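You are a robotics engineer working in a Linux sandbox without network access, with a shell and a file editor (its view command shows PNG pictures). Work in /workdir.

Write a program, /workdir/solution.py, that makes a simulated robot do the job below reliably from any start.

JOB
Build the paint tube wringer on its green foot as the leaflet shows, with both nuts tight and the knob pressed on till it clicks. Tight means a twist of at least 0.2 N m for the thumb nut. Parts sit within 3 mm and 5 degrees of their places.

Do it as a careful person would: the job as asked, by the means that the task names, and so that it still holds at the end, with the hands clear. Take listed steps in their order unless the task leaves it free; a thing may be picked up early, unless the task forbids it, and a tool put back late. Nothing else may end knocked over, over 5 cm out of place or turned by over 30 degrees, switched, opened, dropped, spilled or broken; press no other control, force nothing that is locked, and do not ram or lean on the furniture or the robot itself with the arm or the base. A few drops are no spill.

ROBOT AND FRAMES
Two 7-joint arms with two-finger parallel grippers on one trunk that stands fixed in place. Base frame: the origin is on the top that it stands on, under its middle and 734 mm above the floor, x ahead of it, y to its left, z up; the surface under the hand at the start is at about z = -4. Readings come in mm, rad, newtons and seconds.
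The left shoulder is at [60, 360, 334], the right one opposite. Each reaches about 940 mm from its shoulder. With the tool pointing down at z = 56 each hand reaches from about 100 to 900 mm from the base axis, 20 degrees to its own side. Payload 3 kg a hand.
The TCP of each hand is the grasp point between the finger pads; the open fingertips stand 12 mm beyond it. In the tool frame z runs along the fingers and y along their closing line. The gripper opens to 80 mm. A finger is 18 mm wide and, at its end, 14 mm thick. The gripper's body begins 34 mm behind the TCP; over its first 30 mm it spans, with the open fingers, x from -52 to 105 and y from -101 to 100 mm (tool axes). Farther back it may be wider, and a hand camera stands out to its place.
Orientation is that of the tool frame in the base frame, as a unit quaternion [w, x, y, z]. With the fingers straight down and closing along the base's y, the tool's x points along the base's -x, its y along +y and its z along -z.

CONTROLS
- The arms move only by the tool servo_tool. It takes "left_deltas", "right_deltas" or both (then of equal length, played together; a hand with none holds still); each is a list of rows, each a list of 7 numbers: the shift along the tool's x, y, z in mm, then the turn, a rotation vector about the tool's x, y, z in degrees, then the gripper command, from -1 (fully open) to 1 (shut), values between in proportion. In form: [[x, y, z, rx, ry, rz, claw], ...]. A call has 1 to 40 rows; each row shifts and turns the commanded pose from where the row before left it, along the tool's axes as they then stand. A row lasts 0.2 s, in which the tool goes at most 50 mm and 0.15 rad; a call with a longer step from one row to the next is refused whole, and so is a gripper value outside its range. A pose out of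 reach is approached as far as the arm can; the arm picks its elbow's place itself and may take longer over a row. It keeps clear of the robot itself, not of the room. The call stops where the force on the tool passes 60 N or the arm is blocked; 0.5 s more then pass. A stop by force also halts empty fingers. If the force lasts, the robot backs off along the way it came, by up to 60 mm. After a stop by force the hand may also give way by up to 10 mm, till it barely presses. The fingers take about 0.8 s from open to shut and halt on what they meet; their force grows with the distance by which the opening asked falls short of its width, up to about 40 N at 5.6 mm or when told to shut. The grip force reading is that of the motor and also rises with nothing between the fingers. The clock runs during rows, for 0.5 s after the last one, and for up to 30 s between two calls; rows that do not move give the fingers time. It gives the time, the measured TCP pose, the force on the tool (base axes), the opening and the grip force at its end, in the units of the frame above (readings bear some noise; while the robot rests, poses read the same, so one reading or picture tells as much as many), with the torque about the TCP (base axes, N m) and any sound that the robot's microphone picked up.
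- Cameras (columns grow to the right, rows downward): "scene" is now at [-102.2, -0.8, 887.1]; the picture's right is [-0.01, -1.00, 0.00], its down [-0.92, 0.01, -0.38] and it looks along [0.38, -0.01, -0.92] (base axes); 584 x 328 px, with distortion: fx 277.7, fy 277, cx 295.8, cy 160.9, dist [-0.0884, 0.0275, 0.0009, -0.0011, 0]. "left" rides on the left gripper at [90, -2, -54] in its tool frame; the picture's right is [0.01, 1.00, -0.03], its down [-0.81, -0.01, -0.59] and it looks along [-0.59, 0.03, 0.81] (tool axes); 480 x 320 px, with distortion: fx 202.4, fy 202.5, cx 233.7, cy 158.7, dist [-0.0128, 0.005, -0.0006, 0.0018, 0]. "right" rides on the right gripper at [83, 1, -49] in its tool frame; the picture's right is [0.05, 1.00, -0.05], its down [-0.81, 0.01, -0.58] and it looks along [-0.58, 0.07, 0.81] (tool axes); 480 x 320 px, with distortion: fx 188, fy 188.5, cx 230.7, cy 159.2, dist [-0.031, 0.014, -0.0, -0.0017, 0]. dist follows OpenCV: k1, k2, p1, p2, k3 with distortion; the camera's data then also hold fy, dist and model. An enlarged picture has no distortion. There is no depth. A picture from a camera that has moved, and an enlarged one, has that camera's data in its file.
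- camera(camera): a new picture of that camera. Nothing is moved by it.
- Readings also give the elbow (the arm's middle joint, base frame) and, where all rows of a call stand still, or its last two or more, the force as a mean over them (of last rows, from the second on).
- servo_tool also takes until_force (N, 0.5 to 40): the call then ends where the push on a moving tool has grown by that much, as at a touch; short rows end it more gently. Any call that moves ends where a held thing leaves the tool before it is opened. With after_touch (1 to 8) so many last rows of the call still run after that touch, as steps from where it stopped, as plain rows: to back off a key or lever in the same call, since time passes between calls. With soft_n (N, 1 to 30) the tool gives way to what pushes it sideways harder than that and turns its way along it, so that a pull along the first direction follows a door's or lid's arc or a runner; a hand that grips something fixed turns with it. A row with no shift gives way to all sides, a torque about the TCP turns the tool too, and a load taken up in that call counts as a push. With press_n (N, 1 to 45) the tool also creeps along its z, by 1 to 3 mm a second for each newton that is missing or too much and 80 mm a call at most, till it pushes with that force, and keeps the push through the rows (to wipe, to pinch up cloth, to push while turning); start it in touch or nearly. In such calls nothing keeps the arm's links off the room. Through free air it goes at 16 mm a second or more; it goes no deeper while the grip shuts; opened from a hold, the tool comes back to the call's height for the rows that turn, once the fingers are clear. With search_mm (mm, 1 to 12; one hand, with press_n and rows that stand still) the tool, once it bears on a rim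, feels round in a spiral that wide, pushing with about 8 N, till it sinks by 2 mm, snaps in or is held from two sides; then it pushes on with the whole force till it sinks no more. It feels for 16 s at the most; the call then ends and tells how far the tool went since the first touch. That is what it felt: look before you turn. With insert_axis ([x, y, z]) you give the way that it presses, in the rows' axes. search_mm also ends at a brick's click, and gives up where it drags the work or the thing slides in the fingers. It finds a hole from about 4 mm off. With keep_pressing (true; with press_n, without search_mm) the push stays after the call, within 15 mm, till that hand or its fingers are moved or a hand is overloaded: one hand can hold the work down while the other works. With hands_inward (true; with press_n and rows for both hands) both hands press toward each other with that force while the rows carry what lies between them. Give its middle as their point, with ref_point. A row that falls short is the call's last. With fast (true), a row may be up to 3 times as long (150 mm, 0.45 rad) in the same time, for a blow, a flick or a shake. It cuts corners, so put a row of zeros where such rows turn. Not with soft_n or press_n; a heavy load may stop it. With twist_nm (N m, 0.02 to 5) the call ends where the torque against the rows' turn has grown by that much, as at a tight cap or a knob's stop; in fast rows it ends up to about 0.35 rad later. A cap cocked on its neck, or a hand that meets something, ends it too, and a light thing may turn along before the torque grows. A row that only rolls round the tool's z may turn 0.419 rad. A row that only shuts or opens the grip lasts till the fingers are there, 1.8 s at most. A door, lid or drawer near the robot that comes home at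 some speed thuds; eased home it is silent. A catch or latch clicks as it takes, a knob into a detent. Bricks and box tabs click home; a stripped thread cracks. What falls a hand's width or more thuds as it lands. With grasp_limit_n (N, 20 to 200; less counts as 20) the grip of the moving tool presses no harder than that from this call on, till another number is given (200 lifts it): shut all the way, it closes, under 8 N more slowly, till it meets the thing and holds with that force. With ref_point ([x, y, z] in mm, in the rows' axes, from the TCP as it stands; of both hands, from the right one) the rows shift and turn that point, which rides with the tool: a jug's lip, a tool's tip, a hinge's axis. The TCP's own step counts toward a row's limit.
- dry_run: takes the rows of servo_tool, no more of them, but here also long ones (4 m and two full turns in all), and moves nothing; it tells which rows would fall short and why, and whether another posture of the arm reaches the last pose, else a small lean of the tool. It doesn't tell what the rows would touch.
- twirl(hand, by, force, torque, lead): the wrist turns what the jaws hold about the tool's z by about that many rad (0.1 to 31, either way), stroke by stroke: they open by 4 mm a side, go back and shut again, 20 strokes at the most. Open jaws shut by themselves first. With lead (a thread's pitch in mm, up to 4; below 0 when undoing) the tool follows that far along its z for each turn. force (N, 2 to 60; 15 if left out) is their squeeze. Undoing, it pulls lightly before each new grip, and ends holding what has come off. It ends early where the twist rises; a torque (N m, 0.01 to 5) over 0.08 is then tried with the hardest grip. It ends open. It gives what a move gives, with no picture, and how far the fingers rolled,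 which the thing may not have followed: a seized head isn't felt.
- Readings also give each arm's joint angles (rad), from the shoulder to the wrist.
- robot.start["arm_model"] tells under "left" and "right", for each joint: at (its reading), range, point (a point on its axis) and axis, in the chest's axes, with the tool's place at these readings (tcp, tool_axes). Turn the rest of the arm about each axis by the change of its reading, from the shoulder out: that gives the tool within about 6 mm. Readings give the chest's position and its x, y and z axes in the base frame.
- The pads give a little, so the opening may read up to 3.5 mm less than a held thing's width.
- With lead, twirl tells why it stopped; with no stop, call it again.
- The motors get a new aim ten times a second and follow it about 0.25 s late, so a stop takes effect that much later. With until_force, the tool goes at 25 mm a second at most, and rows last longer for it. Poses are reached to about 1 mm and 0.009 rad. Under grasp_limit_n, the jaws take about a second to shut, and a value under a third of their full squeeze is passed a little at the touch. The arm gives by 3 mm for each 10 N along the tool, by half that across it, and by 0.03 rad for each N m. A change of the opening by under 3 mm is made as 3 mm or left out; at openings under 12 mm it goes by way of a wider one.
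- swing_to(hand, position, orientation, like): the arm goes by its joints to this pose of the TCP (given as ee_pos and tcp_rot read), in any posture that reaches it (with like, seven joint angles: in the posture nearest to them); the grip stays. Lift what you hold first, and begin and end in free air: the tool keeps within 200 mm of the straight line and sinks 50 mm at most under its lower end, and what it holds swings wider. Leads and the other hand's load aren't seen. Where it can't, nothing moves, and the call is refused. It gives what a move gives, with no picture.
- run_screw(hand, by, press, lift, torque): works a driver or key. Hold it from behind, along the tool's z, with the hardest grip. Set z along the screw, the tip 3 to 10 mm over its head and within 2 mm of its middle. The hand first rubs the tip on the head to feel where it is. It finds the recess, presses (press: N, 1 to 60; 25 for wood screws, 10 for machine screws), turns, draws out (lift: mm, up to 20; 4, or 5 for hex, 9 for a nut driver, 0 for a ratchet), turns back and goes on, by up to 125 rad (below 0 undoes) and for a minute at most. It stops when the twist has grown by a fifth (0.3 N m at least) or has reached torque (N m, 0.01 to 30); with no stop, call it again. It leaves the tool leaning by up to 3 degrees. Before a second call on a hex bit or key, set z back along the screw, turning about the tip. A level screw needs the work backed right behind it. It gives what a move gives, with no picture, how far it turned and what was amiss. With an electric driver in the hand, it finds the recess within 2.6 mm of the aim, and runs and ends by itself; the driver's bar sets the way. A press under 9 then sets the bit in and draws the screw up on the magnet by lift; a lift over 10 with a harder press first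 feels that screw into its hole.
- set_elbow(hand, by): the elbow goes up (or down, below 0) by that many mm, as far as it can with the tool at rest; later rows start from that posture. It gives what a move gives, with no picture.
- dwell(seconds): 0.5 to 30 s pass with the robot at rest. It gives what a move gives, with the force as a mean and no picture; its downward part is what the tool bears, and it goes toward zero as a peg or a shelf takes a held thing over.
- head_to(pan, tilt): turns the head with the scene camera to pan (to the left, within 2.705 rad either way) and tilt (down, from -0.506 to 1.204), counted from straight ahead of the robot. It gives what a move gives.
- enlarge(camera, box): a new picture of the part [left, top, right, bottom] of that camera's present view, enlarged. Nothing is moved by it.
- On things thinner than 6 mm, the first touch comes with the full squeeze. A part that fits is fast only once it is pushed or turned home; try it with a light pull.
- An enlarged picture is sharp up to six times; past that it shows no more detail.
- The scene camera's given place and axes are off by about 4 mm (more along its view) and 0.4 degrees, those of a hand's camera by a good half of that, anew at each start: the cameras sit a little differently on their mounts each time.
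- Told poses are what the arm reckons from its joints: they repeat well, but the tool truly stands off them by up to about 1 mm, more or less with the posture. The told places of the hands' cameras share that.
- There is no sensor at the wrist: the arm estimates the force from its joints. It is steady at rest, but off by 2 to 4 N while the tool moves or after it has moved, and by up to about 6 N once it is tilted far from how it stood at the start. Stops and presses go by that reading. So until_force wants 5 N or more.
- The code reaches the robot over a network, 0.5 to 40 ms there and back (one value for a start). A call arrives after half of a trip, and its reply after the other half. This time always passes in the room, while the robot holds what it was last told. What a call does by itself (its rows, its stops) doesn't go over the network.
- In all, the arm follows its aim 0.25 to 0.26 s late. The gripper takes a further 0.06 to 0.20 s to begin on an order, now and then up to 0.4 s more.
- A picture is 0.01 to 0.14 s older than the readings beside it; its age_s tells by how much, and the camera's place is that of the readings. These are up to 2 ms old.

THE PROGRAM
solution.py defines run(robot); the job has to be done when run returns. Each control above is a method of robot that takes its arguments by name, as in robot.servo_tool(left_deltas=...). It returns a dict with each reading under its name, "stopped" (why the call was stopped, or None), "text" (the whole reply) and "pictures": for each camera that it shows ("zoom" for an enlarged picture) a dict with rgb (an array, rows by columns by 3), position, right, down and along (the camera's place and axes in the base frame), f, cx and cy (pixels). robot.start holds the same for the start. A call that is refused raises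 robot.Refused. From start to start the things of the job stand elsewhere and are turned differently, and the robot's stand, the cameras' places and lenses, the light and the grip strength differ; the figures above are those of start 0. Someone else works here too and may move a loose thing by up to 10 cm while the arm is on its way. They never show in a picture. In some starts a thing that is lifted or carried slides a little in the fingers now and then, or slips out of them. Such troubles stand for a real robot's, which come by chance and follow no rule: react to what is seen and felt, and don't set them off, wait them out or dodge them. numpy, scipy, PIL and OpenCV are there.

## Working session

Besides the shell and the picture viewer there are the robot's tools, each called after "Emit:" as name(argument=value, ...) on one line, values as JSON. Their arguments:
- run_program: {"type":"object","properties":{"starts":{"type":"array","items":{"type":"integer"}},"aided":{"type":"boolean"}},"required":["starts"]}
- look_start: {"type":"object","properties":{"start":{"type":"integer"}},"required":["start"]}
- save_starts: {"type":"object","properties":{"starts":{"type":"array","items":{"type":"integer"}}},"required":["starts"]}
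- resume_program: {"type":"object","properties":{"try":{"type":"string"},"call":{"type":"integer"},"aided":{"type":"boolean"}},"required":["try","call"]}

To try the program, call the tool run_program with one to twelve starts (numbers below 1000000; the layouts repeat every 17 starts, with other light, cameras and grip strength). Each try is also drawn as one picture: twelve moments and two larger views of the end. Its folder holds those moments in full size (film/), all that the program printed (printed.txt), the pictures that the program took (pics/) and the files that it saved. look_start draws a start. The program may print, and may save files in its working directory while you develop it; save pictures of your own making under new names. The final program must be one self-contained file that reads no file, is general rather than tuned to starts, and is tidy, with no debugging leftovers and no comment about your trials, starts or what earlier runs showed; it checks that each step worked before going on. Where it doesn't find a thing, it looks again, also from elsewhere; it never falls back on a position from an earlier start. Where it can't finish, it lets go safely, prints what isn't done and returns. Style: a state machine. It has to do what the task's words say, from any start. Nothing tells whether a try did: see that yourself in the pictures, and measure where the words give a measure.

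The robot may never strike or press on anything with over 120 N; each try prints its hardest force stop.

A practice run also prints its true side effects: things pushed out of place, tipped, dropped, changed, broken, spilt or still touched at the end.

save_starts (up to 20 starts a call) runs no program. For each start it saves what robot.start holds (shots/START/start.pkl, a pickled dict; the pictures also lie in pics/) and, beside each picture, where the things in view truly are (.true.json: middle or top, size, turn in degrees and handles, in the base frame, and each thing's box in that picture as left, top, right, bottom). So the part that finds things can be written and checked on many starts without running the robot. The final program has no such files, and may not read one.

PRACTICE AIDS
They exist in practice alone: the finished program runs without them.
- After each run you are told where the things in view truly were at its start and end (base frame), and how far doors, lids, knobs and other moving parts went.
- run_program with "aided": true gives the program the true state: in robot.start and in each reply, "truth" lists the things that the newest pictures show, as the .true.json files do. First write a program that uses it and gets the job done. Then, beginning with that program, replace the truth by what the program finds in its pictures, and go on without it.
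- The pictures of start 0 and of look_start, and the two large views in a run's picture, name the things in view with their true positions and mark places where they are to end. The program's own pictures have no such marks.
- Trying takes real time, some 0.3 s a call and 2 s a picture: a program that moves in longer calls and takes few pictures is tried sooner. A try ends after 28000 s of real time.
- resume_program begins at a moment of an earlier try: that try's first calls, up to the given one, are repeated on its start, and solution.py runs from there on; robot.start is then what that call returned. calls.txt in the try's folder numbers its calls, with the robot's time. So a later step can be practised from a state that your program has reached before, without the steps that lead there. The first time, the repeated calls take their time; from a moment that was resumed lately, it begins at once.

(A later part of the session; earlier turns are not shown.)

```bash
cd /workdir; cat src/a_geom.py src/b_parts.py src/c_vision.py
```

```text
"""Builds the paint tube wringer on its green foot.

The parts are found by colour, measured by fitting edge models to enlarged pictures, and moved along
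paths that are checked against a model of the scene. A state machine takes them in the leaflet's order.
Lengths are in mm and angles in rad; a pose is a 4 x 4 matrix in the base frame unless said otherwise.
"""
import copy
import functools
import itertools
import math
from dataclasses import dataclass

import cv2
import numpy as np
from scipy import ndimage
from scipy.sparse.csgraph import dijkstra
from scipy.spatial.transform import Rotation

HANDS = ("left", "right")
X, Y, Z = np.eye(3)
DEG = math.pi / 180


# ---------------------------------------------------------------------------------------- geometry

def shift(x=0.0, y=0.0, z=0.0):
    pose = np.eye(4)
    pose[:3, 3] = x, y, z
    return pose


def turn(vector):
    pose = np.eye(4)
    pose[:3, :3] = cv2.Rodrigues(np.asarray(vector, float))[0]
    return pose


def frame(axes, origin=(0, 0, 0)):
    """The pose with these axes as its columns, made exactly orthogonal."""
    u, _, vt = np.linalg.svd(np.asarray(axes, float))
    pose = shift(*origin)
    pose[:3, :3] = u @ vt
    return pose


def inverse(pose):
    result = np.eye(4)
    result[:3, :3] = pose[:3, :3].T
    result[:3, 3] = -pose[:3, :3].T @ pose[:3, 3]
    return result


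def apply(pose, points):
    return np.asarray(points, float) @ pose[:3, :3].T + pose[:3, 3]


def unit(vectors):
    return vectors / (np.linalg.norm(vectors, axis=-1, keepdims=True) + 1e-12)


def turn_between(a, b):
    """The rotation vector, in base axes, that turns pose a as pose b is turned."""
    return Rotation.from_matrix(b[:3, :3] @ a[:3, :3].T).as_rotvec()


def nudged(pose, step=(0, 0, 0), rotation=(0, 0, 0)):
    """The pose shifted, and turned about its own origin, both in base axes."""
    result = turn(rotation) @ pose
    result[:3, 3] = pose[:3, 3] + step
    return result


def distance(a, b):
    return float(np.linalg.norm(a[:3, 3] - b[:3, 3]))


def angle_between(a, b):
    return float(np.linalg.norm(turn_between(a, b)))


class Solid:
    """A box or, if round, a cylinder about its z, given by its middle's pose and its half sizes."""

    def __init__(self, pose, half, is_round=False, berth=0.0):
        self.pose, self.half, self.is_round, self.berth = pose, np.asarray(half, float), is_round, berth

    def moved(self, pose):
        return Solid(pose @ self.pose, self.half, self.is_round)

    def local(self, points):
        return (points - self.pose[:3, 3]) @ self.pose[:3, :3]

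    def gap(self, points):
        """Signed distance of the points from the surface, less the berth that it has to be given."""
        p = np.abs(self.local(points))
        if self.is_round:
            q = np.stack([np.hypot(p[..., 0], p[..., 1]), p[..., 2]], -1) - self.half[1:]
        else:
            q = p - self.half
        return np.linalg.norm(np.maximum(q, 0), axis=-1) + np.minimum(q.max(-1), 0) - self.berth

    def corners(self):
        return apply(self.pose, self.half * list(itertools.product((-1, 1), repeat=3)))

    def skin(self, spacing):
        """Points all over the surface."""
        ticks = [np.linspace(-1, 1, math.ceil(2 * half / spacing) + 1) for half in self.half]
        grid = np.stack(np.meshgrid(*ticks), -1).reshape(-1, 3)
        grid = grid[np.abs(grid).max(1) == 1]
        if self.is_round:
            grid[:, :2] = unit(grid[:, :2]) * np.abs(grid[:, :2]).max(1, keepdims=True)
        return apply(self.pose, grid * self.half)

    def hides(self, eye, points, grow):
        """Which of the points the solid, grown by that much, hides from the eye."""
        half = np.maximum(self.half + grow, 1e-3)
        start = self.local(eye)
        ray = self.local(points) - start + 1e-9
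        low, high = (-half - start) / ray, (half - start) / ray
        enter, leave = np.minimum(low, high), np.maximum(low, high)
        if self.is_round:
            a, b = (ray[:, :2] ** 2).sum(1), ray[:, :2] @ start[:2]
            root = np.sqrt(np.maximum(b * b - a * (start[:2] @ start[:2] - half[0] ** 2), 0))
            enter[:, 0], leave[:, 0] = (-b - root) / a, (-b + root) / a
        return np.maximum(enter.max(1), 0) < np.minimum(leave.min(1), 1)


class Ball(Solid):
    def __init__(self, x, y, z, radius):
        super().__init__(shift(x, y, z), [radius] * 3)

    def gap(self, points):
        return np.linalg.norm(points - self.pose[:3, 3], axis=-1) - self.half[0]

    def hides(self, eye, points, grow):
        ray = points - eye
        share = np.clip(ray @ (self.pose[:3, 3] - eye) / (ray * ray).sum(1), 0, 1)
        return self.gap(eye + share[:, None] * ray) < grow


def box(low, high, berth=0.0):
    low, high = np.asarray(low, float), np.asarray(high, float)
    return Solid(shift(*(low + high) / 2), np.abs(high - low) / 2, False, berth)


def rod(x, y, radius, bottom, top, berth=0.0):
    return Solid(shift(x, y, (bottom + top) / 2), (radius, radius, abs(top - bottom) / 2), True, berth)


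def gaps(points, solids, radii=0.0, far=40.0):
    """For each row of points, or of balls with these radii, the least gap to the solids, up to `far`."""
    flat = points.reshape(-1, 3)
    reach = float(far + np.max(radii))
    found = np.full(len(flat), reach)
    low, high = flat.min(0), flat.max(0)
    for solid in solids:
        middle, extent = solid.pose[:3, 3], np.abs(solid.pose[:3, :3]) @ solid.half + reach + solid.berth
        if (middle + extent > low).all() and (middle - extent < high).all():
            near = np.flatnonzero(np.abs(flat[:, 2] - middle[2]) < extent[2])
            near = near[(np.abs(flat[near, :2] - middle[:2]) < extent[:2]).all(1)]
            found[near] = np.minimum(found[near], solid.gap(flat[near]))
    return np.minimum((found.reshape(points.shape[:-1]) - radii).min(-1), far)


def in_sight(eye, points, solids, grow=0.5):
    """Which of the points none of the solids hides from the eye."""
    return ~np.any([np.zeros(len(points), bool)] + [solid.hides(eye, points, grow) for solid in solids], axis=0)


class Shape:
    """A rigid thing in its own frame: its solids, and points along the edges that show in a picture."""

    def __init__(self, solids, spacing):
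        self.solids, self.spacing = solids, spacing
        self.edges = np.zeros((0, 6))       # point, tangent
        self.flanks = np.zeros((0, 5))      # point on an axis along z, radius, growth of the radius

    def steps(self, length, least=2):
        count = max(least, round(length / self.spacing))
        return (np.arange(count) + 0.5) / count

    def line(self, *corners):
        for a, b in zip(np.array(corners, float), np.array(corners[1:], float)):
            t = self.steps(np.linalg.norm(b - a))[:, None]
            self.edges = np.vstack([self.edges, np.hstack([a + t * (b - a), unit(b - a) + 0 * t])])

    def rectangle(self, x0, x1, y0, y1, z):
        self.line((x0, y0, z), (x1, y0, z), (x1, y1, z), (x0, y1, z), (x0, y0, z))

    def arc(self, middle, radius, u=X, v=Y, start=0.0, end=2 * math.pi):
        angle = start + (end - start) * self.steps(radius * (end - start), round(2.5 * (end - start)))[:, None]
        points = middle + radius * (np.cos(angle) * u + np.sin(angle) * v)
        self.edges = np.vstack([self.edges, np.hstack([points, np.cos(angle) * v - np.sin(angle) * u])])

    def lathe(self, x, y, *profile):
        """The outline of a turned surface, from (z, radius) pairs."""
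        for (z0, r0), (z1, r1) in zip(profile, profile[1:]):
            rows = [(x, y, z0 + t * (z1 - z0), r0 + t * (r1 - r0), (r1 - r0) / (z1 - z0))
                    for t in self.steps(abs(z1 - z0))]
            self.flanks = np.vstack([self.flanks, rows])

    def scaled(self, factor):
        result = Shape([Solid(nudged(s.pose, (factor - 1) * s.pose[:3, 3]), factor * s.half, s.is_round)
                        for s in self.solids], self.spacing)
        result.edges = self.edges * ([factor] * 3 + [1] * 3)
        result.flanks = self.flanks * ([factor] * 4 + [1])
        return result

    def at(self, pose):
        return [solid.moved(pose) for solid in self.solids]

    def outline(self, eye):
        """Points and tangents of the edges that show from the eye, all in the shape's frame."""
        middle, radius, growth = self.flanks[:, :3], self.flanks[:, 3], self.flanks[:, 4]
        sight = eye - middle
        cosine = (radius + growth * sight[:, 2]) / (np.hypot(sight[:, 0], sight[:, 1]) + 1e-9)
        rows = [self.edges]
        for side in (-1, 1):
            angle = np.arctan2(sight[:, 1], sight[:, 0]) + side * np.arccos(np.clip(cosine, -1, 1))
            out = np.stack([np.cos(angle), np.sin(angle), 0 * angle], -1)
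            flank = np.hstack([middle + radius[:, None] * out, unit(Z + growth[:, None] * out)])
            rows.append(flank[np.abs(cosine) < 1])
        rows = np.vstack(rows)
        rows = rows[in_sight(eye, rows[:, :3], self.solids, -0.2)]
        return rows[:, :3], rows[:, 3:]


# ---------------------------------------------------------------------------------------- the kit
# Sizes are those of a kit of scale 1; the scale of the kit at hand is measured.
# The foot's frame lies on its top face, with x away from the label.

POST_X, POST_Y, POST_RADIUS, POST_TOP, STUD_TOP = 15.0, 51.5, 4.0, 88.0, 104.0
FOOT_HALF = (57.0, 64.5, 6.0)
HOLE_RADIUS, GROOVE_RADIUS, SHAFT_RADIUS = 4.6, 5.4, 5.0
SHORT_SHAFT, LONG_SHAFT = 60.0, 84.0


def foot_shape():
    x, y, z = FOOT_HALF
    shape = Shape([box((-x, -y, -2 * z), (x, y, 0))], 3.0)
    shape.rectangle(-x, x, -y, y, -0.3)
    shape.rectangle(-x, x, -y, y, -2 * z)
    shape.rectangle(-52, -36, -35, 35, 0.7)
    for ahead, left in itertools.product((-1, 1), repeat=2):
        shape.arc((ahead * 46, left * 53.5, 3), 4.1)
        x, y = ahead * POST_X, left * POST_Y
        shape.solids.append(rod(x, y, POST_RADIUS, 0, POST_TOP - 2))
        shape.lathe(x, y, (8, POST_RADIUS), (POST_TOP - 2, POST_RADIUS))
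        if ahead == left:
            shape.lathe(x, y, (POST_TOP - 2, POST_RADIUS), (POST_TOP, 2.5))
            shape.arc((x, y, POST_TOP), 2.5)
        else:
            shape.solids.append(rod(x, y, 3, POST_TOP - 3, STUD_TOP - 1.5))
            shape.lathe(x, y, (POST_TOP, 3), (STUD_TOP - 1.5, 3), (STUD_TOP, 2))
            shape.arc((x, y, STUD_TOP), 2)
    return shape


def block_shape(z, groove_above, groove_below):
    x, y, r = 22.85, 6.85, GROOVE_RADIUS
    shape = Shape([box((-x, -y, -z), (-r, y, z)), box((r, -y, -z), (x, y, z)),
                   box((-x, -y, r * groove_below - z), (x, y, z - r * groove_above))], 2.0)
    for side, grooved in ((1, groove_above), (-1, groove_below)):
        for start, end in ((-x, -r), (r, x)) if grooved else ((-x, x),):
            shape.rectangle(start, end, -y, y, side * z)
        for face in (-1, 1):
            shape.arc((face * POST_X, 0, side * z), HOLE_RADIUS)
            shape.line((side * x, face * y, -z), (side * x, face * y, z))
            if grooved:
                shape.arc((0, face * y, side * z), r, X, -side * Z, 0, math.pi)
    return shape


def plate_shape():
    shape = Shape([box((-23.85, -61.85, -3.85), (23.85, 61.85, 3.85))], 3.0)
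    for z in (-3.85, 3.85):
        shape.rectangle(-23.85, 23.85, -61.85, 61.85, z)
        for x, y in itertools.product((-POST_X, POST_X), (-POST_Y, POST_Y)):
            shape.arc((x, y, z), HOLE_RADIUS)
    return shape


def roller_shape(end, chamfer):
    shape = Shape([rod(0, 0, 13.7, -43, 43), rod(0, 0, SHAFT_RADIUS, -SHORT_SHAFT, end - chamfer)], 2.5)
    shape.lathe(0, 0, (-43, 14), (43, 14))
    for shoulder, tip, cut in ((-43, -SHORT_SHAFT, 0), (43, end, chamfer)):
        shape.lathe(0, 0, (shoulder, SHAFT_RADIUS), (tip - cut, SHAFT_RADIUS))
        shape.arc((0, 0, shoulder), 13.6)
        shape.arc((0, 0, tip), SHAFT_RADIUS - cut)
    return shape


def nut_shape():
    shape = Shape([rod(0, 0, 13.05, -3, 7), rod(0, 0, 7.5, -7, 0)], 2.0)
    for z in (-3, 7):
        shape.line(*[(13.5 * math.cos(a), 13.5 * math.sin(a), z) for a in np.arange(15, 376, 30) * DEG])
    for z, radius in ((7, 3.35), (-7, 3.35), (-7, 7.5)):
        shape.arc((0, 0, z), radius)
    return shape


def knob_shape():
    shape = Shape([rod(0, 0, 19.3, -15, 5), rod(0, 0, 11.65, 0, 15)], 2.0)
    shape.lathe(0, 0, (-13.5, 20.65), (5.1, 20.65), (9, 11.65), (15, 11.65))
    for z, radius in ((15, 11.65), (15, 5.0), (9, 11.65), (5.1, 20.4), (-14.7, 19.3)):
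        shape.arc((0, 0, z), radius)
    return shape


def leaflet_shape():
    """The sheet with its ruled panels; x runs up the sheet from the middle of its lower edge."""
    shape = Shape([box((0, -210, -60), (298, 210, 0))], 9.0)
    shape.rectangle(0, 298, -210, 210, 0)
    for x in (4, 91, 178.5, 266.5):
        shape.line((x, -201.5, 0), (x, 201.5, 0))
    for y, start, end in ((201.5, 4, 266), (100.7, 4, 266), (0, 91, 266), (-50.4, 4, 91), (-100.7, 91, 266),
                          (-201.5, 4, 266)):
        shape.line((start, y, 0), (end, y, 0))
    return shape


def pads_shape(width):
    """The finger pads, in the tool frame."""
    shape = Shape([], 0.8)
    for side in (-1, 1):
        for line in (((8.76, 9.28, -5.2), (8.76, 9.28, 7)), ((7.8, 8.31, -5.91), (-7.8, 8.31, -5.91)),
                     ((-8.76, 8, -5.91), (-8.76, -0.2, -5.91), (-3, -0.2, -5.91)), ((7, 0.5, 10.64), (7, 7, 10.64))):
            shape.line(*[(x, side * (width / 2 + y), z) for x, y, z in line])
    return shape


def finger_solids(width):
    """The fingers, in the tool frame."""
    pieces = ((8.8, 0, 14, -6, 11.7), (10, 8, 21, -16, -6), (10.5, 12, 26, -34, -16))
    return [box((-x, side * (width / 2 + inner), back), (x, side * (width / 2 + outer), front))
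            for side in (-1, 1) for x, inner, outer, back, front in pieces]


def gripper_solids(camera):
    """The gripper's body, its side box and cable, the wrist, and the camera on its stalk, in the tool frame."""
    return [box((-21, -102, -60), (21, 102, -34)), box((-26, -102, -105), (26, 102, -60)),
            box((-52, -16, -80), (-20, 16, -44)), box((-15, -98, -130), (15, 98, -105)), rod(0, 0, 47, -170, -105),
            Solid(shift(55, 0, -84) @ turn(-25 * DEG * Y), (38, 9, 8)), box((-16, -16, -34), (16, 16, -1)).moved(camera)]


@dataclass(eq=False)
class Kind:
    """A kind of part."""
    name: str
    colour: str
    shape: Shape
    half: tuple                 # half sizes of the body that is gripped
    symmetries: list            # turns that leave it looking and working the same
    ups: tuple                  # its own directions that may point up at rest, the usual one first
    is_round: bool = False
    grip_z: float = 0.0         # where along its own z the pads take it
    grip_depth: float = 99.0    # the middle of the pads stays within this of its top
    levels: tuple = (0, 9)      # heights over the table at which it is looked for, the usual one first


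def turns(count, flips=False):
    about_z = [turn(Z * 2 * math.pi * k / count) for k in range(count)]
    return about_z + [pose @ turn(X * math.pi) for pose in about_z if flips]


LEAFLET = leaflet_shape()
FOOT = Kind("foot", "green", foot_shape(), FOOT_HALF, turns(1), (Z,))
SADDLE = Kind("brass saddle", "brass", block_shape(14.85, True, False), (23, 7, 15), turns(2), (Z, Y, -Z, X),
              grip_depth=4)
SPACER = Kind("spacer block", "black", block_shape(14.85, True, True), (23, 7, 15), turns(2, True), (Z, Y, X),
              grip_depth=4)
TOP_BLOCK = Kind("top block", "red", block_shape(9.85, False, True), (23, 7, 10), turns(2), (Z, Y, -Z, X),
                 grip_depth=6)
DRIVE_ROLLER = Kind("drive roller", "blue", roller_shape(LONG_SHAFT, 1.5), (13.7, 13.7, 43), turns(24), (X,), True,
                    grip_depth=12.5, levels=(7, 0))
TOP_ROLLER = Kind("top roller", "steel", roller_shape(SHORT_SHAFT, 0), (13.7, 13.7, 43), turns(24, True), (X,), True,
                  grip_depth=12.5, levels=(7, 0))
PLATE = Kind("bridge plate", "green", plate_shape(), (24, 62, 4), turns(2, True), (Z,), levels=(17, 8, 0))
NUT = Kind("thumb nut", "brass", nut_shape(), (13.2, 13.2, 7), turns(12), (Z, -Z, X), True)
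KNOB = Kind("knob", "black", knob_shape(), (20.3, 20.3, 15), turns(24), (X, Z, -Z), True, grip_z=-5, levels=(7, 0))


@dataclass(eq=False)
class Seat:
    """Where a part belongs, in the foot's frame."""
    name: str
    kind: Kind
    pose: np.ndarray
    travel: float               # from where the part first meets the posts or the shaft
    may_slide: float = 0.0      # the posts guide it well enough to be let go this far above its place
    way: tuple = (0, 0, 1)      # the side from which it comes


def leaflet_seats():
    """The seats in the order of the leaflet's steps."""
    sides = (("right", -1), ("left", 1))
    to_right = turn(X * math.pi / 2)

    def blocks(kind, bottom):
        return [Seat(f"{name} {kind.name}", kind, shift(0, side * POST_Y, bottom + kind.half[2]),
                     STUD_TOP - bottom, POST_TOP - bottom - 15) for name, side in sides]

    def roller(kind, height):
        return Seat(kind.name, kind, shift(z=height) @ to_right, STUD_TOP - height + SHAFT_RADIUS)

    nuts = [Seat(f"{name} {NUT.name}", NUT, shift(-side * POST_X, side * POST_Y, 95), STUD_TOP - POST_TOP)
            for name, side in sides]
    return [*blocks(SADDLE, 0), roller(DRIVE_ROLLER, 30), *blocks(SPACER, 30), roller(TOP_ROLLER, 60),
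            *blocks(TOP_BLOCK, 60), Seat(PLATE.name, PLATE, shift(z=84), STUD_TOP - 80), *nuts,
            Seat(KNOB.name, KNOB, shift(0, -79.3, 30) @ inverse(to_right), 21, way=(0, -1, 0))]


SEATS = leaflet_seats()

# ---------------------------------------------------------------------------------------- edge fitting

class View:
    """A picture without distortion, its camera's pose, and the solids known to stand before it."""

    def __init__(self, picture, pose):
        self.rgb, self.pose, self.blockers = np.asarray(picture["rgb"]), pose, []
        self.f, self.centre = picture["f"], np.array([picture["cx"], picture["cy"]])
        self.eye = pose[:3, 3]
        self.size = np.array(self.rgb.shape[1::-1])
        smooth = cv2.GaussianBlur(self.rgb.astype(np.float32), (0, 0), 0.8)
        self.slopes = [cv2.Scharr(smooth, -1, *order, scale=1 / 32) for order in ((1, 0), (0, 1))]
        grain = float(np.median(np.linalg.norm(self.slopes[0][::3, ::3], axis=2)))
        self.faint = 2.5 * grain + 0.02 * cv2.blur(smooth.mean(2), (9, 9))
        self.charts = {}

    def project(self, points):
        local = (points - self.eye) @ self.pose[:3, :3]
        depth = np.maximum(local[..., 2:], 1.0)
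        return self.f * local[..., :2] / depth + self.centre

    def rays(self, pixels):
        flat = (np.asarray(pixels, float) - self.centre) / self.f
        return unit(flat @ self.pose[:3, :2].T + self.pose[:3, 2])

    def on_level(self, pixels, height):
        rays = self.rays(pixels)
        return self.eye + rays * (height - self.eye[2]) / np.minimum(rays[..., 2:], -1e-3)

    def pixels_per_mm(self, point):
        return self.f / max((point - self.eye) @ self.pose[:3, 2], 1.0)

    def behind(self, solids, place=None, radius=0.0):
        """The same view with these solids before it too, as far as they may hide anything near the place."""
        if place is None:
            ray = self.rays(self.size / 2)
            spread = math.acos(min(ray @ self.rays((0, 0)), ray @ self.rays(self.size)))
        else:
            ray, spread = unit(place - self.eye), math.asin(min(radius / np.linalg.norm(place - self.eye), 1))
        result = copy.copy(self)
        result.blockers = list(self.blockers)
        for solid in solids:
            line = solid.pose[:3, 3] - self.eye
            share = np.linalg.norm(solid.half) / np.linalg.norm(line)
            if share >= 1 or unit(line) @ ray > math.cos(spread + math.asin(share)):
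                result.blockers.append(solid)
        return result

    def shows(self, points, grow=0.5):
        pixels = self.project(points)
        return ((pixels > 3) & (pixels < self.size - 4)).all(1) & in_sight(self.eye, points, self.blockers, grow)

    def trace(self, shape, pose):
        """The visible edge points of the shape, with their pixels and their normals in the picture."""
        points, tangents = shape.outline(apply(inverse(pose), self.eye))
        points, tangents = apply(pose, points), tangents @ pose[:3, :3].T
        shown = self.shows(points)
        points, tangents = points[shown], tangents[shown]
        pixels = self.project(points)
        along = unit(self.project(points + 0.1 * tangents) - pixels)
        return points, pixels, along[:, ::-1] * (1, -1)

    def edges_across(self, pixels, normals, reach):
        """Offsets and strengths (0 to 1) of the picture's edges that cross each normal."""
        offsets = np.arange(-reach - 1, reach + 2, dtype=float)
        spots = (pixels[:, None] + offsets[:, None] * normals[:, None]).astype(np.float32)
        gx, gy, faint = [cv2.remap(image, spots, None, cv2.INTER_LINEAR, borderMode=cv2.BORDER_REPLICATE)
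                         for image in (*self.slopes, self.faint)]
        across = np.linalg.norm(gx * normals[:, None, :1] + gy * normals[:, None, 1:], axis=2)
        aligned = across ** 2 / ((gx ** 2 + gy ** 2).sum(2) + 1e-6)
        before, here, after = across[:, :-2], across[:, 1:-1], across[:, 2:]
        strength = (across ** 2 / (across ** 2 + faint ** 2 + 1e-6)) ** 2 * np.clip((aligned - 0.7) / 0.2, 0, 1)
        fine = np.clip(0.5 * (after - before) / (2 * here - before - after + 1e-6), -0.5, 0.5)
        return offsets[1:-1] + fine, strength[:, 1:-1] * ((here >= before) & (here > after))

    def nearness(self, step):
        """For eight directions, on a grid of that step, how near an edge across that direction is."""
        if step not in self.charts:
            gx, gy = self.slopes
            xx, xy, yy = (gx * gx).sum(2), (gx * gy).sum(2), (gy * gy).sum(2)
            angle, slope = 0.5 * np.arctan2(2 * xy, xx - yy), np.sqrt(xx + yy) / (self.faint + 1e-3)
            vector = [np.clip(100 * slope * wave(angle), -2e4, 2e4).astype(np.int16) for wave in (np.cos, np.sin)]
            ridge = cv2.Canny(*vector, 70, 110, L2gradient=True) > 0
            layers = []
            for direction in np.arange(8) * math.pi / 8:
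                aligned = ridge & (np.abs(np.cos(angle - direction)) > math.cos(22 * DEG))
                gaps = [cv2.distanceTransform(np.uint8(~edges), cv2.DIST_L2, 3)[::step, ::step]
                        for edges in (aligned, aligned & (slope > 3))]
                layers.append(np.exp(-0.5 * (np.minimum(gaps, 99) / (1.5 * step)) ** 2).mean(0))
            self.charts[step] = np.array(layers)
        return self.charts[step]

    def sensitivity(self, points, pixels, normals):
        """By how many pixels each point moves along its normal for 1 mm along each base axis."""
        depth = (points - self.eye) @ self.pose[:3, 2]
        local = np.column_stack([self.f * normals, -((pixels - self.centre) * normals).sum(1)])
        return local @ self.pose[:3, :3].T / depth[:, None]


def support(shape, pose, views, slack=0.25):
    """The share of the shape's visible edges that the pictures bear out; 0 if too few are in sight."""
    found = []
    for view in views:
        _, pixels, normals = view.trace(shape, pose)
        if len(pixels):
            near = max(0.9, slack * view.pixels_per_mm(pose[:3, 3]))
            offsets, strength = view.edges_across(pixels, normals, math.ceil(near))
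            found.extend(np.minimum(2 * (strength * (np.abs(offsets) < near)).max(1), 1))
    return float(np.sum(found) / max(len(found), 30))


def slide(shape, poses, view, reach, normal=Z, count=4, grain=0.5):
    """Slides each pose by up to `reach` mm, square to the normal, to match the picture; gives the best."""
    density = view.pixels_per_mm(poses[0][:3, 3])
    step = max(1, round(grain * density))
    span = min(math.ceil(reach * density / step), 70)
    charts = np.pad(view.nearness(step), ((0, 0), (span, span + 1), (span, span + 1)))
    windows = np.lib.stride_tricks.sliding_window_view(charts, (2 * span + 1,) * 2, (1, 2))
    found = []
    for pose in poses:
        _, pixels, normals = view.trace(shape, pose)
        column, row = np.round(pixels / step).astype(int).T
        direction = np.round(np.arctan2(normals[:, 1], normals[:, 0]) * 8 / math.pi).astype(int) % 8
        scores = windows[direction, row, column].sum(0) / max(len(pixels), 30)
        best = np.array(np.unravel_index(scores.argmax(), scores.shape))[::-1]
        ray = view.rays(view.project(pose[:3, 3]) + step * (best - span))
        middle = view.eye + ray * ((pose[:3, 3] - view.eye) @ normal) / (ray @ normal)
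        found.append((scores.max(), nudged(pose, middle - pose[:3, 3]) if len(pixels) else pose))
    return [pose for _, pose in sorted(found, key=lambda pair: -pair[0])[:count]]


def fit(shape, pose, views, doubt, reach=3.0):
    """Draws the shape onto the pictures' edges from within `reach` mm; gives its pose and its growth.

    `doubt` has as columns the ways in which the pose may be off, each as shift (3), turn (3), growth (1).
    """
    state, first, growth = np.zeros(doubt.shape[1]), pose, 1.0
    for span in (reach, reach / 2, reach / 4, 0.0):
        rows, offsets, strengths, spans = [], [], [], []
        pixel_spans = [max(3, round(span * view.pixels_per_mm(pose[:3, 3]))) for view in views]
        for view, pixel_span in zip(views, pixel_spans):
            points, pixels, normals = view.trace(shape.scaled(growth), pose)
            if len(points):
                pull, arm = view.sensitivity(points, pixels, normals), points - pose[:3, 3]
                rows.append(np.column_stack([pull, np.cross(arm, pull), (arm * pull).sum(1)]) @ doubt)
                offset, strength = view.edges_across(pixels, normals, min(max(pixel_spans), 80))
                offsets.append(offset)
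                strengths.append(strength)
                spans.append(np.full(len(points), pixel_span))
        if not rows:
            break
        rows, offsets, strengths, spans = map(np.concatenate, (rows, offsets, strengths, spans))
        offsets = offsets + (rows @ state)[:, None]
        for share in np.geomspace(0.5, 0.17, 8):
            width = share * spans
            weights = strengths * np.exp(-0.5 * ((offsets - (rows @ state)[:, None]) / width[:, None]) ** 2)
            total = weights.sum(1)
            wanted = (weights * offsets).sum(1) / (total + 1e-9)
            weighted = rows.T * (total / (total + 0.2) / (2.5 * width) ** 2)
            state = np.linalg.solve(weighted @ rows + np.eye(len(state)), weighted @ wanted)
        change = doubt @ state
        pose, growth = nudged(first, change[:3], change[3:6]), 1 + change[6]
    return pose, growth


def doubts(step, degrees, growth=0.0, axes=np.eye(4)):
    """The `doubt` of a fit, from shifts along and turns about the axes of a pose."""
    result = np.zeros((7, 7))
    result[:3, :3] = axes[:3, :3] * step
    result[3:6, 3:6] = axes[:3, :3] * np.multiply(degrees, DEG)
    result[6, 6] = growth
    return result
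```

```bash
cd /workdir; cat src/e_arm.py src/f_robot.py src/g_room.py
```

```text
# ---------------------------------------------------------------------------------------- the arms

def spins(axis, angles):
    """Rotation matrices about one axis."""
    cross = np.cross(np.eye(3), axis)
    angles = np.asarray(angles)[..., None, None]
    return np.eye(3) + np.sin(angles) * cross + (1 - np.cos(angles)) * (cross @ cross)


def angle_about(axis, source, target):
    """The turn about the axis that brings source nearest to target."""
    return np.arctan2(np.cross(source, target) @ axis,
                      (source * target).sum(-1) - (source @ axis) * (target @ axis))


def two_angles(outer, inner, source, target, branch):
    """The turns about two axes at right angles that bring source to target, or NaN."""
    a, b = target @ outer, source @ inner
    rest = (target * target).sum(-1) - a * a - b * b
    between = (a[..., None] * outer + b[..., None] * inner
               + (branch * np.sqrt(np.where(rest < 0, np.nan, rest)))[..., None] * np.cross(outer, inner))
    return angle_about(outer, between, target), angle_about(inner, source, between)


def balls(a, b, radius, count):
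    """A row of balls from a to b, each as x, y, z, radius."""
    return np.column_stack([np.linspace(a, b, count), np.full(count, radius)])


class Arm:
    """One arm's kinematics. A posture is its seven joint angles; methods take arrays of postures."""

    def __init__(self, model, chest, side):
        self.rest, self.limits = np.array(model["at"]), np.array(model["range"])
        self.points = apply(chest, model["point"])
        self.axes = unit(np.array(model["axis"]) @ chest[:3, :3].T)
        self.rest_tool = chest @ frame(np.transpose(model["tool_axes"]), model["tcp"])
        shoulder, _, upper, elbow, wrist, _, flange = self.points
        fore = self.axes[4] * np.sign((wrist - elbow) @ self.axes[4])
        hinge, down = -side * self.axes[5], self.rest_tool[:3, 2]
        self.shoulder = shoulder
        self.links = [
            (1, balls(shoulder - 65 * self.axes[1], shoulder + 65 * self.axes[1], 64, 3)),
            (2, balls(0.75 * shoulder + 0.25 * upper, 0.2 * shoulder + 0.8 * upper, 64, 4)),
            (3, balls(elbow - 55 * self.axes[3], elbow + 55 * self.axes[3], 60, 3)),
            (4, balls(wrist - 320 * fore, wrist - 200 * fore, 60, 3)),
            (4, balls(wrist - 160 * fore + 50 * hinge, wrist + 78 * hinge, 52, 4)),
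            (5, balls(wrist + 5 * hinge, flange - 112 * down, 55, 3)),
            (6, balls(flange - 142 * down, flange - 37 * down, 47, 4))]

    def motions(self, postures):
        """How each link is moved from where it rests."""
        motion, result = np.eye(4), []
        for axis, point, angles in zip(self.axes, self.points, (postures - self.rest).T):
            step = np.tile(np.eye(4), (len(postures), 1, 1))
            step[:, :3, :3] = spins(axis, angles)
            step[:, :3, 3] = point - step[:, :3, :3] @ point
            motion = motion @ step
            result.append(motion)
        return result

    def tool(self, postures):
        return self.motions(postures)[-1] @ self.rest_tool

    def balls(self, postures):
        motions = self.motions(postures)
        return np.concatenate([moved_balls(motions[link], row) for link, row in self.links], 1)

    def postures(self, pose, margin=0.05):
        """Postures that put the tool at the pose, the most comfortable first."""
        last, wrist_branch, shoulder_branch = (grid.ravel() for grid in np.meshgrid(
            np.linspace(*self.limits[6], 120) - self.rest[6], (-1, 1), (-1, 1)))
        axes, (shoulder, _, _, elbow, wrist, _, flange) = self.axes, self.points
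        whole = pose @ inverse(self.rest_tool)
        six = whole[:3, :3] @ spins(axes[6], -last)
        span = apply(whole, flange) + six @ (wrist - flange) - shoulder
        upper, fore = np.linalg.norm(shoulder - elbow), np.linalg.norm(wrist - elbow)
        cosine = (upper ** 2 + fore ** 2 - (span ** 2).sum(1)) / (2 * upper * fore)
        fold = angle_about(axes[3], wrist - elbow, shoulder - elbow)
        fourth = fold - np.sign(fold) * np.arccos(np.where(np.abs(cosine) > 1, np.nan, cosine))
        fifth, sixth = two_angles(axes[4], axes[5], -np.einsum("nji,nj->ni", six, span),
                                  spins(axes[3], -fourth) @ (shoulder - elbow) + elbow - wrist, wrist_branch)
        three = six @ spins(axes[5], -sixth) @ spins(axes[4], -fifth) @ spins(axes[3], -fourth)
        first, second = two_angles(axes[0], axes[1], axes[2], three @ axes[2], shoulder_branch)
        third = angle_about(axes[2], axes[1], spins(axes[1], -second) @ spins(axes[0], -first) @ three @ axes[1])
        low, high = self.limits.T
        found = np.column_stack([first, second, third, fourth, fifth, sixth, last]) + self.rest
        found = low + (found[np.isfinite(found).all(1)] - low) % (2 * math.pi)
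        found = found[((found > low + margin) & (found < high - margin)).all(1)]
        return found[np.argsort(self.strain(found))]

    def strain(self, postures):
        """Grows with a twisted arm, a wrist that is turned over, and joints near their stops."""
        room = np.minimum(postures - self.limits[:, 0], self.limits[:, 1] - postures)
        turned_over = np.maximum(np.abs(postures[:, 4]) - 1.2, 0) * (postures[:, 5] < 0.6)
        return (postures ** 2 @ (0.15, 0, 0.4, 0, 0.25, 0, 0) + 7 * turned_over
                + 12 * (np.maximum(0.35 - room, 0) ** 2).sum(1))


def moved_balls(poses, row):
    """The balls at each of the poses."""
    middles = np.einsum("nij,kj->nki", poses[:, :3, :3], row[:, :3]) + poses[:, None, :3, 3]
    return np.concatenate([middles, np.broadcast_to(row[:, 3:], (len(poses), len(row), 1))], 2)


# ---------------------------------------------------------------------------------------- the robot

WIDE_OPEN = 80.0
PARKED = np.array([-0.7, -0.8, 0, 2.5, 0, 1.44, -0.5])


def told_pose(picture):
    return frame(np.transpose([picture["right"], picture["down"], picture["along"]]), picture["position"])


class Camera:
    """Takes enlarged pictures. `error` leads from the camera's told pose to its true one."""

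    def __init__(self, robot, name, picture):
        self.robot, self.name = robot, name
        self.told, self.error = told_pose(picture), np.eye(4)
        self.size = np.array(np.shape(picture["rgb"])[1::-1], float)
        self.lens = np.array([[picture["f"], 0, picture["cx"]],
                              [0, picture.get("fy", picture["f"]), picture["cy"]], [0, 0, 1]], float)
        self.distortion = np.array(picture.get("dist", np.zeros(5)), float)

    def pixels(self, points):
        local = apply(inverse(self.told @ self.error), points)
        local[:, 2] = np.maximum(local[:, 2], 0.4 * np.hypot(local[:, 0], local[:, 1]) + 1)
        return cv2.projectPoints(local, np.zeros(3), np.zeros(3), self.lens, self.distortion)[0][:, 0]

    def covers(self, point):
        pixel = self.pixels([point])[0]
        return bool(((pixel > 8) & (pixel < self.size - 8)).all())

    def look(self, points=None, margin=0.0):
        """A view of the points with that margin round them, or of all that the camera sees."""
        middle, half = self.size / 2, self.size / 2
        if points is not None:
            around = np.reshape(points, (-1, 1, 3)) + margin * np.vstack([np.eye(3), -np.eye(3)]) @ self.told[:3, :3].T
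            pixels = np.clip(self.pixels(around.reshape(-1, 3)), 0, self.size)
            half = half * max(1 / 6, *np.ptp(pixels, axis=0) / self.size)
            middle = np.clip((pixels.min(0) + pixels.max(0)) / 2, half, self.size - half)
        corners = np.clip([middle - half, middle + half], 0, self.size)
        picture = self.robot.enlarge(camera=self.name, box=corners.ravel().tolist())["pictures"]["zoom"]
        return View(picture, self.told @ self.error @ inverse(self.told) @ told_pose(picture))


class Hand:
    """One arm with its gripper and camera, and its latest readings."""

    def __init__(self, robot, name):
        start = robot.start
        self.robot, self.name, self.side = robot, name, 1 if name == "left" else -1
        chest = frame(np.transpose(start["chest axes"]), start["chest position"])
        self.arm = Arm(start["arm_model"][name], chest, self.side)
        self.camera = Camera(robot, name, start["pictures"][name])
        self.mount = inverse(self.pose_in(start)) @ self.camera.told
        self.body = gripper_solids(self.mount)
        self.claw, self.parked = -1.0, PARKED
        self.handicap = 0.0     # the cost of working with this hand if its camera sees badly
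        self.barred = []        # postures that the arm would not take
        self.read(start)
        self.aim = self.pose

    def pose_in(self, reply):
        w, x, y, z = reply[f"{self.name}_tcp_rot"]
        return frame(Rotation.from_quat([x, y, z, w]).as_matrix(), reply[f"{self.name}_ee_pos"])

    def read(self, reply):
        self.pose = self.pose_in(reply)
        self.posture = np.array(reply[f"{self.name}_joint angles"], float)
        self.force = np.array(reply[f"{self.name}_wrist_force"], float)
        self.width = float(reply[f"{self.name}_width"])
        self.camera.told = self.pose @ self.mount
        self.heard = [line for line in reply.get("text", "").splitlines() if line.startswith("heard")]
        return reply

    def solids(self, posture):
        tool = self.arm.tool(posture[None])[0]
        return ([Ball(*ball) for ball in self.arm.balls(posture[None])[0]]
                + [solid.moved(tool) for solid in finger_solids(self.width) + self.body])

    @functools.lru_cache(maxsize=None)
    def skin(self, width, spacing):
        """Points on the fingers and points on the rest of the gripper, in the tool frame."""
        return (np.vstack([solid.skin(0.7 * spacing) for solid in finger_solids(width)]),
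                np.vstack([solid.skin(spacing) for solid in self.body]))

    def servo(self, rows, **options):
        rows = [[*map(float, row), self.claw] for row in rows]
        return self.read(self.robot.servo_tool(**{f"{self.name}_deltas": rows}, **options))

    def move(self, target, speed=100.0, **options):
        """Moves the tool straight to the target; tells whether it came there without a stop."""
        step = target[:3, 3] - self.aim[:3, 3]
        rotation = turn_between(self.aim, target) @ self.aim[:3, :3]
        count = math.ceil(5 * max(np.linalg.norm(step), 200 * np.linalg.norm(rotation)) / speed)
        count = min(max(count, 1), 40)
        reply = self.servo([[*step @ (self.aim @ turn(rotation * k / count))[:3, :3] / count,
                             *rotation / DEG / count] for k in range(count)], **options)
        arrived = not reply["stopped"] and distance(self.pose, target) < 5
        held_back = not reply["stopped"] and np.linalg.norm(self.force) > 14
        self.aim = target if arrived or held_back else self.pose
        return arrived

    def swing(self, posture, pose=None):
        """Goes by the joints to the posture; tells whether it came there."""
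        pose = self.arm.tool(posture[None])[0] if pose is None else pose
        x, y, z, w = Rotation.from_matrix(pose[:3, :3]).as_quat().tolist()
        try:
            reply = self.read(self.robot.swing_to(hand=self.name, position=pose[:3, 3].tolist(),
                                                  orientation=[w, x, y, z], like=posture.tolist()))
        except self.robot.Refused:
            print('   from', self.posture, 'to', posture, pose[:3, 3].round())  # DEV
            return False
        arrived = not reply["stopped"] and distance(self.pose, pose) < 5
        self.aim = pose if arrived else self.pose
        return arrived

    def feel_in(self, direction, force):
        """Feels for the hole with what the hand holds, and pushes that on with that force."""
        self.servo(np.zeros((2, 6)), press_n=force, search_mm=3, insert_axis=(direction @ self.pose[:3, :3]).tolist())
        self.aim = self.pose

    def set_jaws(self, width, **options):
        self.claw = float(np.clip(1 - 2 * width / WIDE_OPEN, -1, 1))
        return self.servo(np.zeros((3, 6)), **options)

    def rest(self):
        return self.read(self.robot.dwell(seconds=0.5))

    def in_view(self):
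        """The parts of the gripper that stand before its camera."""
        return [solid.moved(self.pose) for solid in finger_solids(self.width) + self.body[:1]]

    def look(self, points=None, margin=0.0):
        return self.camera.look(points, margin).behind(self.in_view())

    def calibrate(self):
        """Finds the camera's error from where it sees the open fingers; tells whether that worked."""
        pads = pads_shape(WIDE_OPEN)
        views = [self.camera.look(apply(self.pose, (0, side * (WIDE_OPEN / 2 + 5), 3)), 22) for side in (-1, 1)]
        along = self.camera.told[:3, 2]
        seeds = [nudged(self.pose, depth * along) for depth in np.linspace(-9, 9, 7)]
        fits = [fit(pads, seed, views, doubts(3, 0.15), reach=2.0)[0]
                for view in views for seed in slide(pads, seeds, view, 9, normal=along, count=7)]
        seen = max(fits, key=lambda pose: support(pads, pose, views))
        if support(pads, seen, views) < 0.7:
            return False
        self.camera.error = inverse(self.mount) @ inverse(seen) @ self.camera.told @ self.camera.error
        self.body = gripper_solids(self.mount @ self.camera.error)
        self.skin.cache_clear()
        return True



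# ---------------------------------------------------------------------------------------- the scene

class Thing:
    """The foot or a part, as last seen."""

    def __init__(self, kind, pose, scale, seat=None):
        self.kind, self.pose, self.scale, self.seat = kind, pose, scale, seat
        self.shape, self.half = kind.shape.scaled(scale), scale * np.array(kind.half)
        self.radius = np.linalg.norm(self.shape.edges[:, :3], axis=1).max()
        self.support = 0.0          # how well the pictures bear it out
        self.failed_grasps = []     # hand and pose
        self.may_wait = False       # it is known that it can still be picked when its turn comes

    @property
    def place(self):
        return self.pose[:3, 3]

    def solids(self):
        return self.shape.at(self.pose)

    def corners(self):
        return np.vstack([solid.corners() for solid in self.solids()])

    def skin(self, pose, spacing):
        return np.vstack([solid.skin(spacing) for solid in self.shape.at(pose)])

    def bottom(self, pose):
        return self.skin(pose, 5)[:, 2].min()

    def turned_like(self, pose, like):
        """Of the poses that are as good as this one, the one that is turned most like the other."""
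        return max((pose @ symmetry for symmetry in self.kind.symmetries),
                   key=lambda twin: np.sum(twin[:3, :3] * like[:3, :3]))

    def is_near(self, pose, mm, degrees):
        """Whether it lies that near the pose; a round thing may be turned about its axis at will."""
        twin = self.turned_like(self.pose, pose)
        if self.kind.is_round:
            return distance(twin, pose) < mm and twin[:3, 2] @ pose[:3, 2] > math.cos(degrees * DEG)
        return distance(twin, pose) < mm and angle_between(twin, pose) < degrees * DEG


class Room:
    """All that is known to stand about the robot. Clutter is what is seen but not recognised, such as the boards."""

    def __init__(self, hands):
        self.hands, self.table, self.scale = hands, -4.0, 1.0
        self.foot, self.things, self.leaflet, self.clutter = None, [], [], []
        self.stand = [rod(0, 0, 58, -20, 62, 20), box((-130, -33, 60), (82, 33, 118), 20),
                      Solid(shift(-50, 0, 340) @ turn(-12.3 * DEG * Y), (22, 22, 240), True, 15),
                      box((-200, -110, 560), (-20, 110, 1000))]
        for x, y, z in (hand.arm.shoulder for hand in hands):
            self.stand += [box((x - 160, y - 97, -20), (x + 97, y + 97, 1))]
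            self.stand += [rod(x, y, radius, 0, top, 27) for radius, top in ((73, 30), (67, 85), (61, z))]
            self.stand += [box((x - 155, y - side, 0), (x + 18, y + side, top), 27)
                           for side, top in ((95, 20), (87, 55), (80, 95))]

    def solids(self, *without):
        """Everything on the table but these things."""
        things = [thing for thing in [self.foot, *self.things] if thing and thing not in without]
        return self.stand + self.leaflet + [solid for thing in things for solid in thing.solids()]

    def blockers(self, eye, *without):
        """What may hide something from a camera at the eye."""
        arms = [solid for hand in self.hands if np.linalg.norm(hand.camera.told[:3, 3] - eye) > 50
                for solid in hand.solids(hand.posture)]
        return [solid for solid in self.solids(*without) + arms if solid.gap(eye) + solid.berth > 0]

    def grid(self, radius, step):
        """Points on the table, in front of the robot and within that radius of the foot."""
        ticks = np.arange(-radius, radius + 1, step)
        points = np.array([(x, y, 0) for x in ticks for y in ticks if math.hypot(x, y) <= radius])
        points = points + (*self.foot.place[:2], self.table)
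        return points[(points[:, 0] > -40) & (points[:, 0] < self.foot.place[0] + 380)]

    def other(self, hand):
        return self.hands[hand is self.hands[0]]

    def loose(self, kind=None):
        return [thing for thing in self.things if not thing.seat and kind in (None, thing.kind)]

    def goal(self, seat):
        return self.foot.pose @ nudged(seat.pose, (self.scale - 1) * seat.pose[:3, 3])

    def way(self, seat):
        return self.foot.pose[:3, :3] @ seat.way

    def open_seats(self):
        taken = [thing.seat for thing in self.things]
        return [seat for seat in SEATS if seat not in taken]

    def needs(self, kind):
        return sum(seat.kind is kind for seat in self.open_seats())

    def missing(self):
        """The kinds of which too few are known."""
        return [seat.kind for seat in self.open_seats() if len(self.loose(seat.kind)) < self.needs(seat.kind)]

    def at_turn_of(self, thing):
        """The room as it will be at the thing's last seat, and that seat."""
        seats = self.open_seats()
        last = max(k for k, seat in enumerate(seats) if seat.kind is thing.kind)
        used = [seat.kind for seat in seats[:last]]
        later = copy.copy(self)
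        later.things = [other for other in self.things if other is thing or other.seat or other.kind not in used]
        later.things += [Thing(seat.kind, self.goal(seat), self.scale, seat) for seat in seats[:last]]
        return later, seats[last]
```

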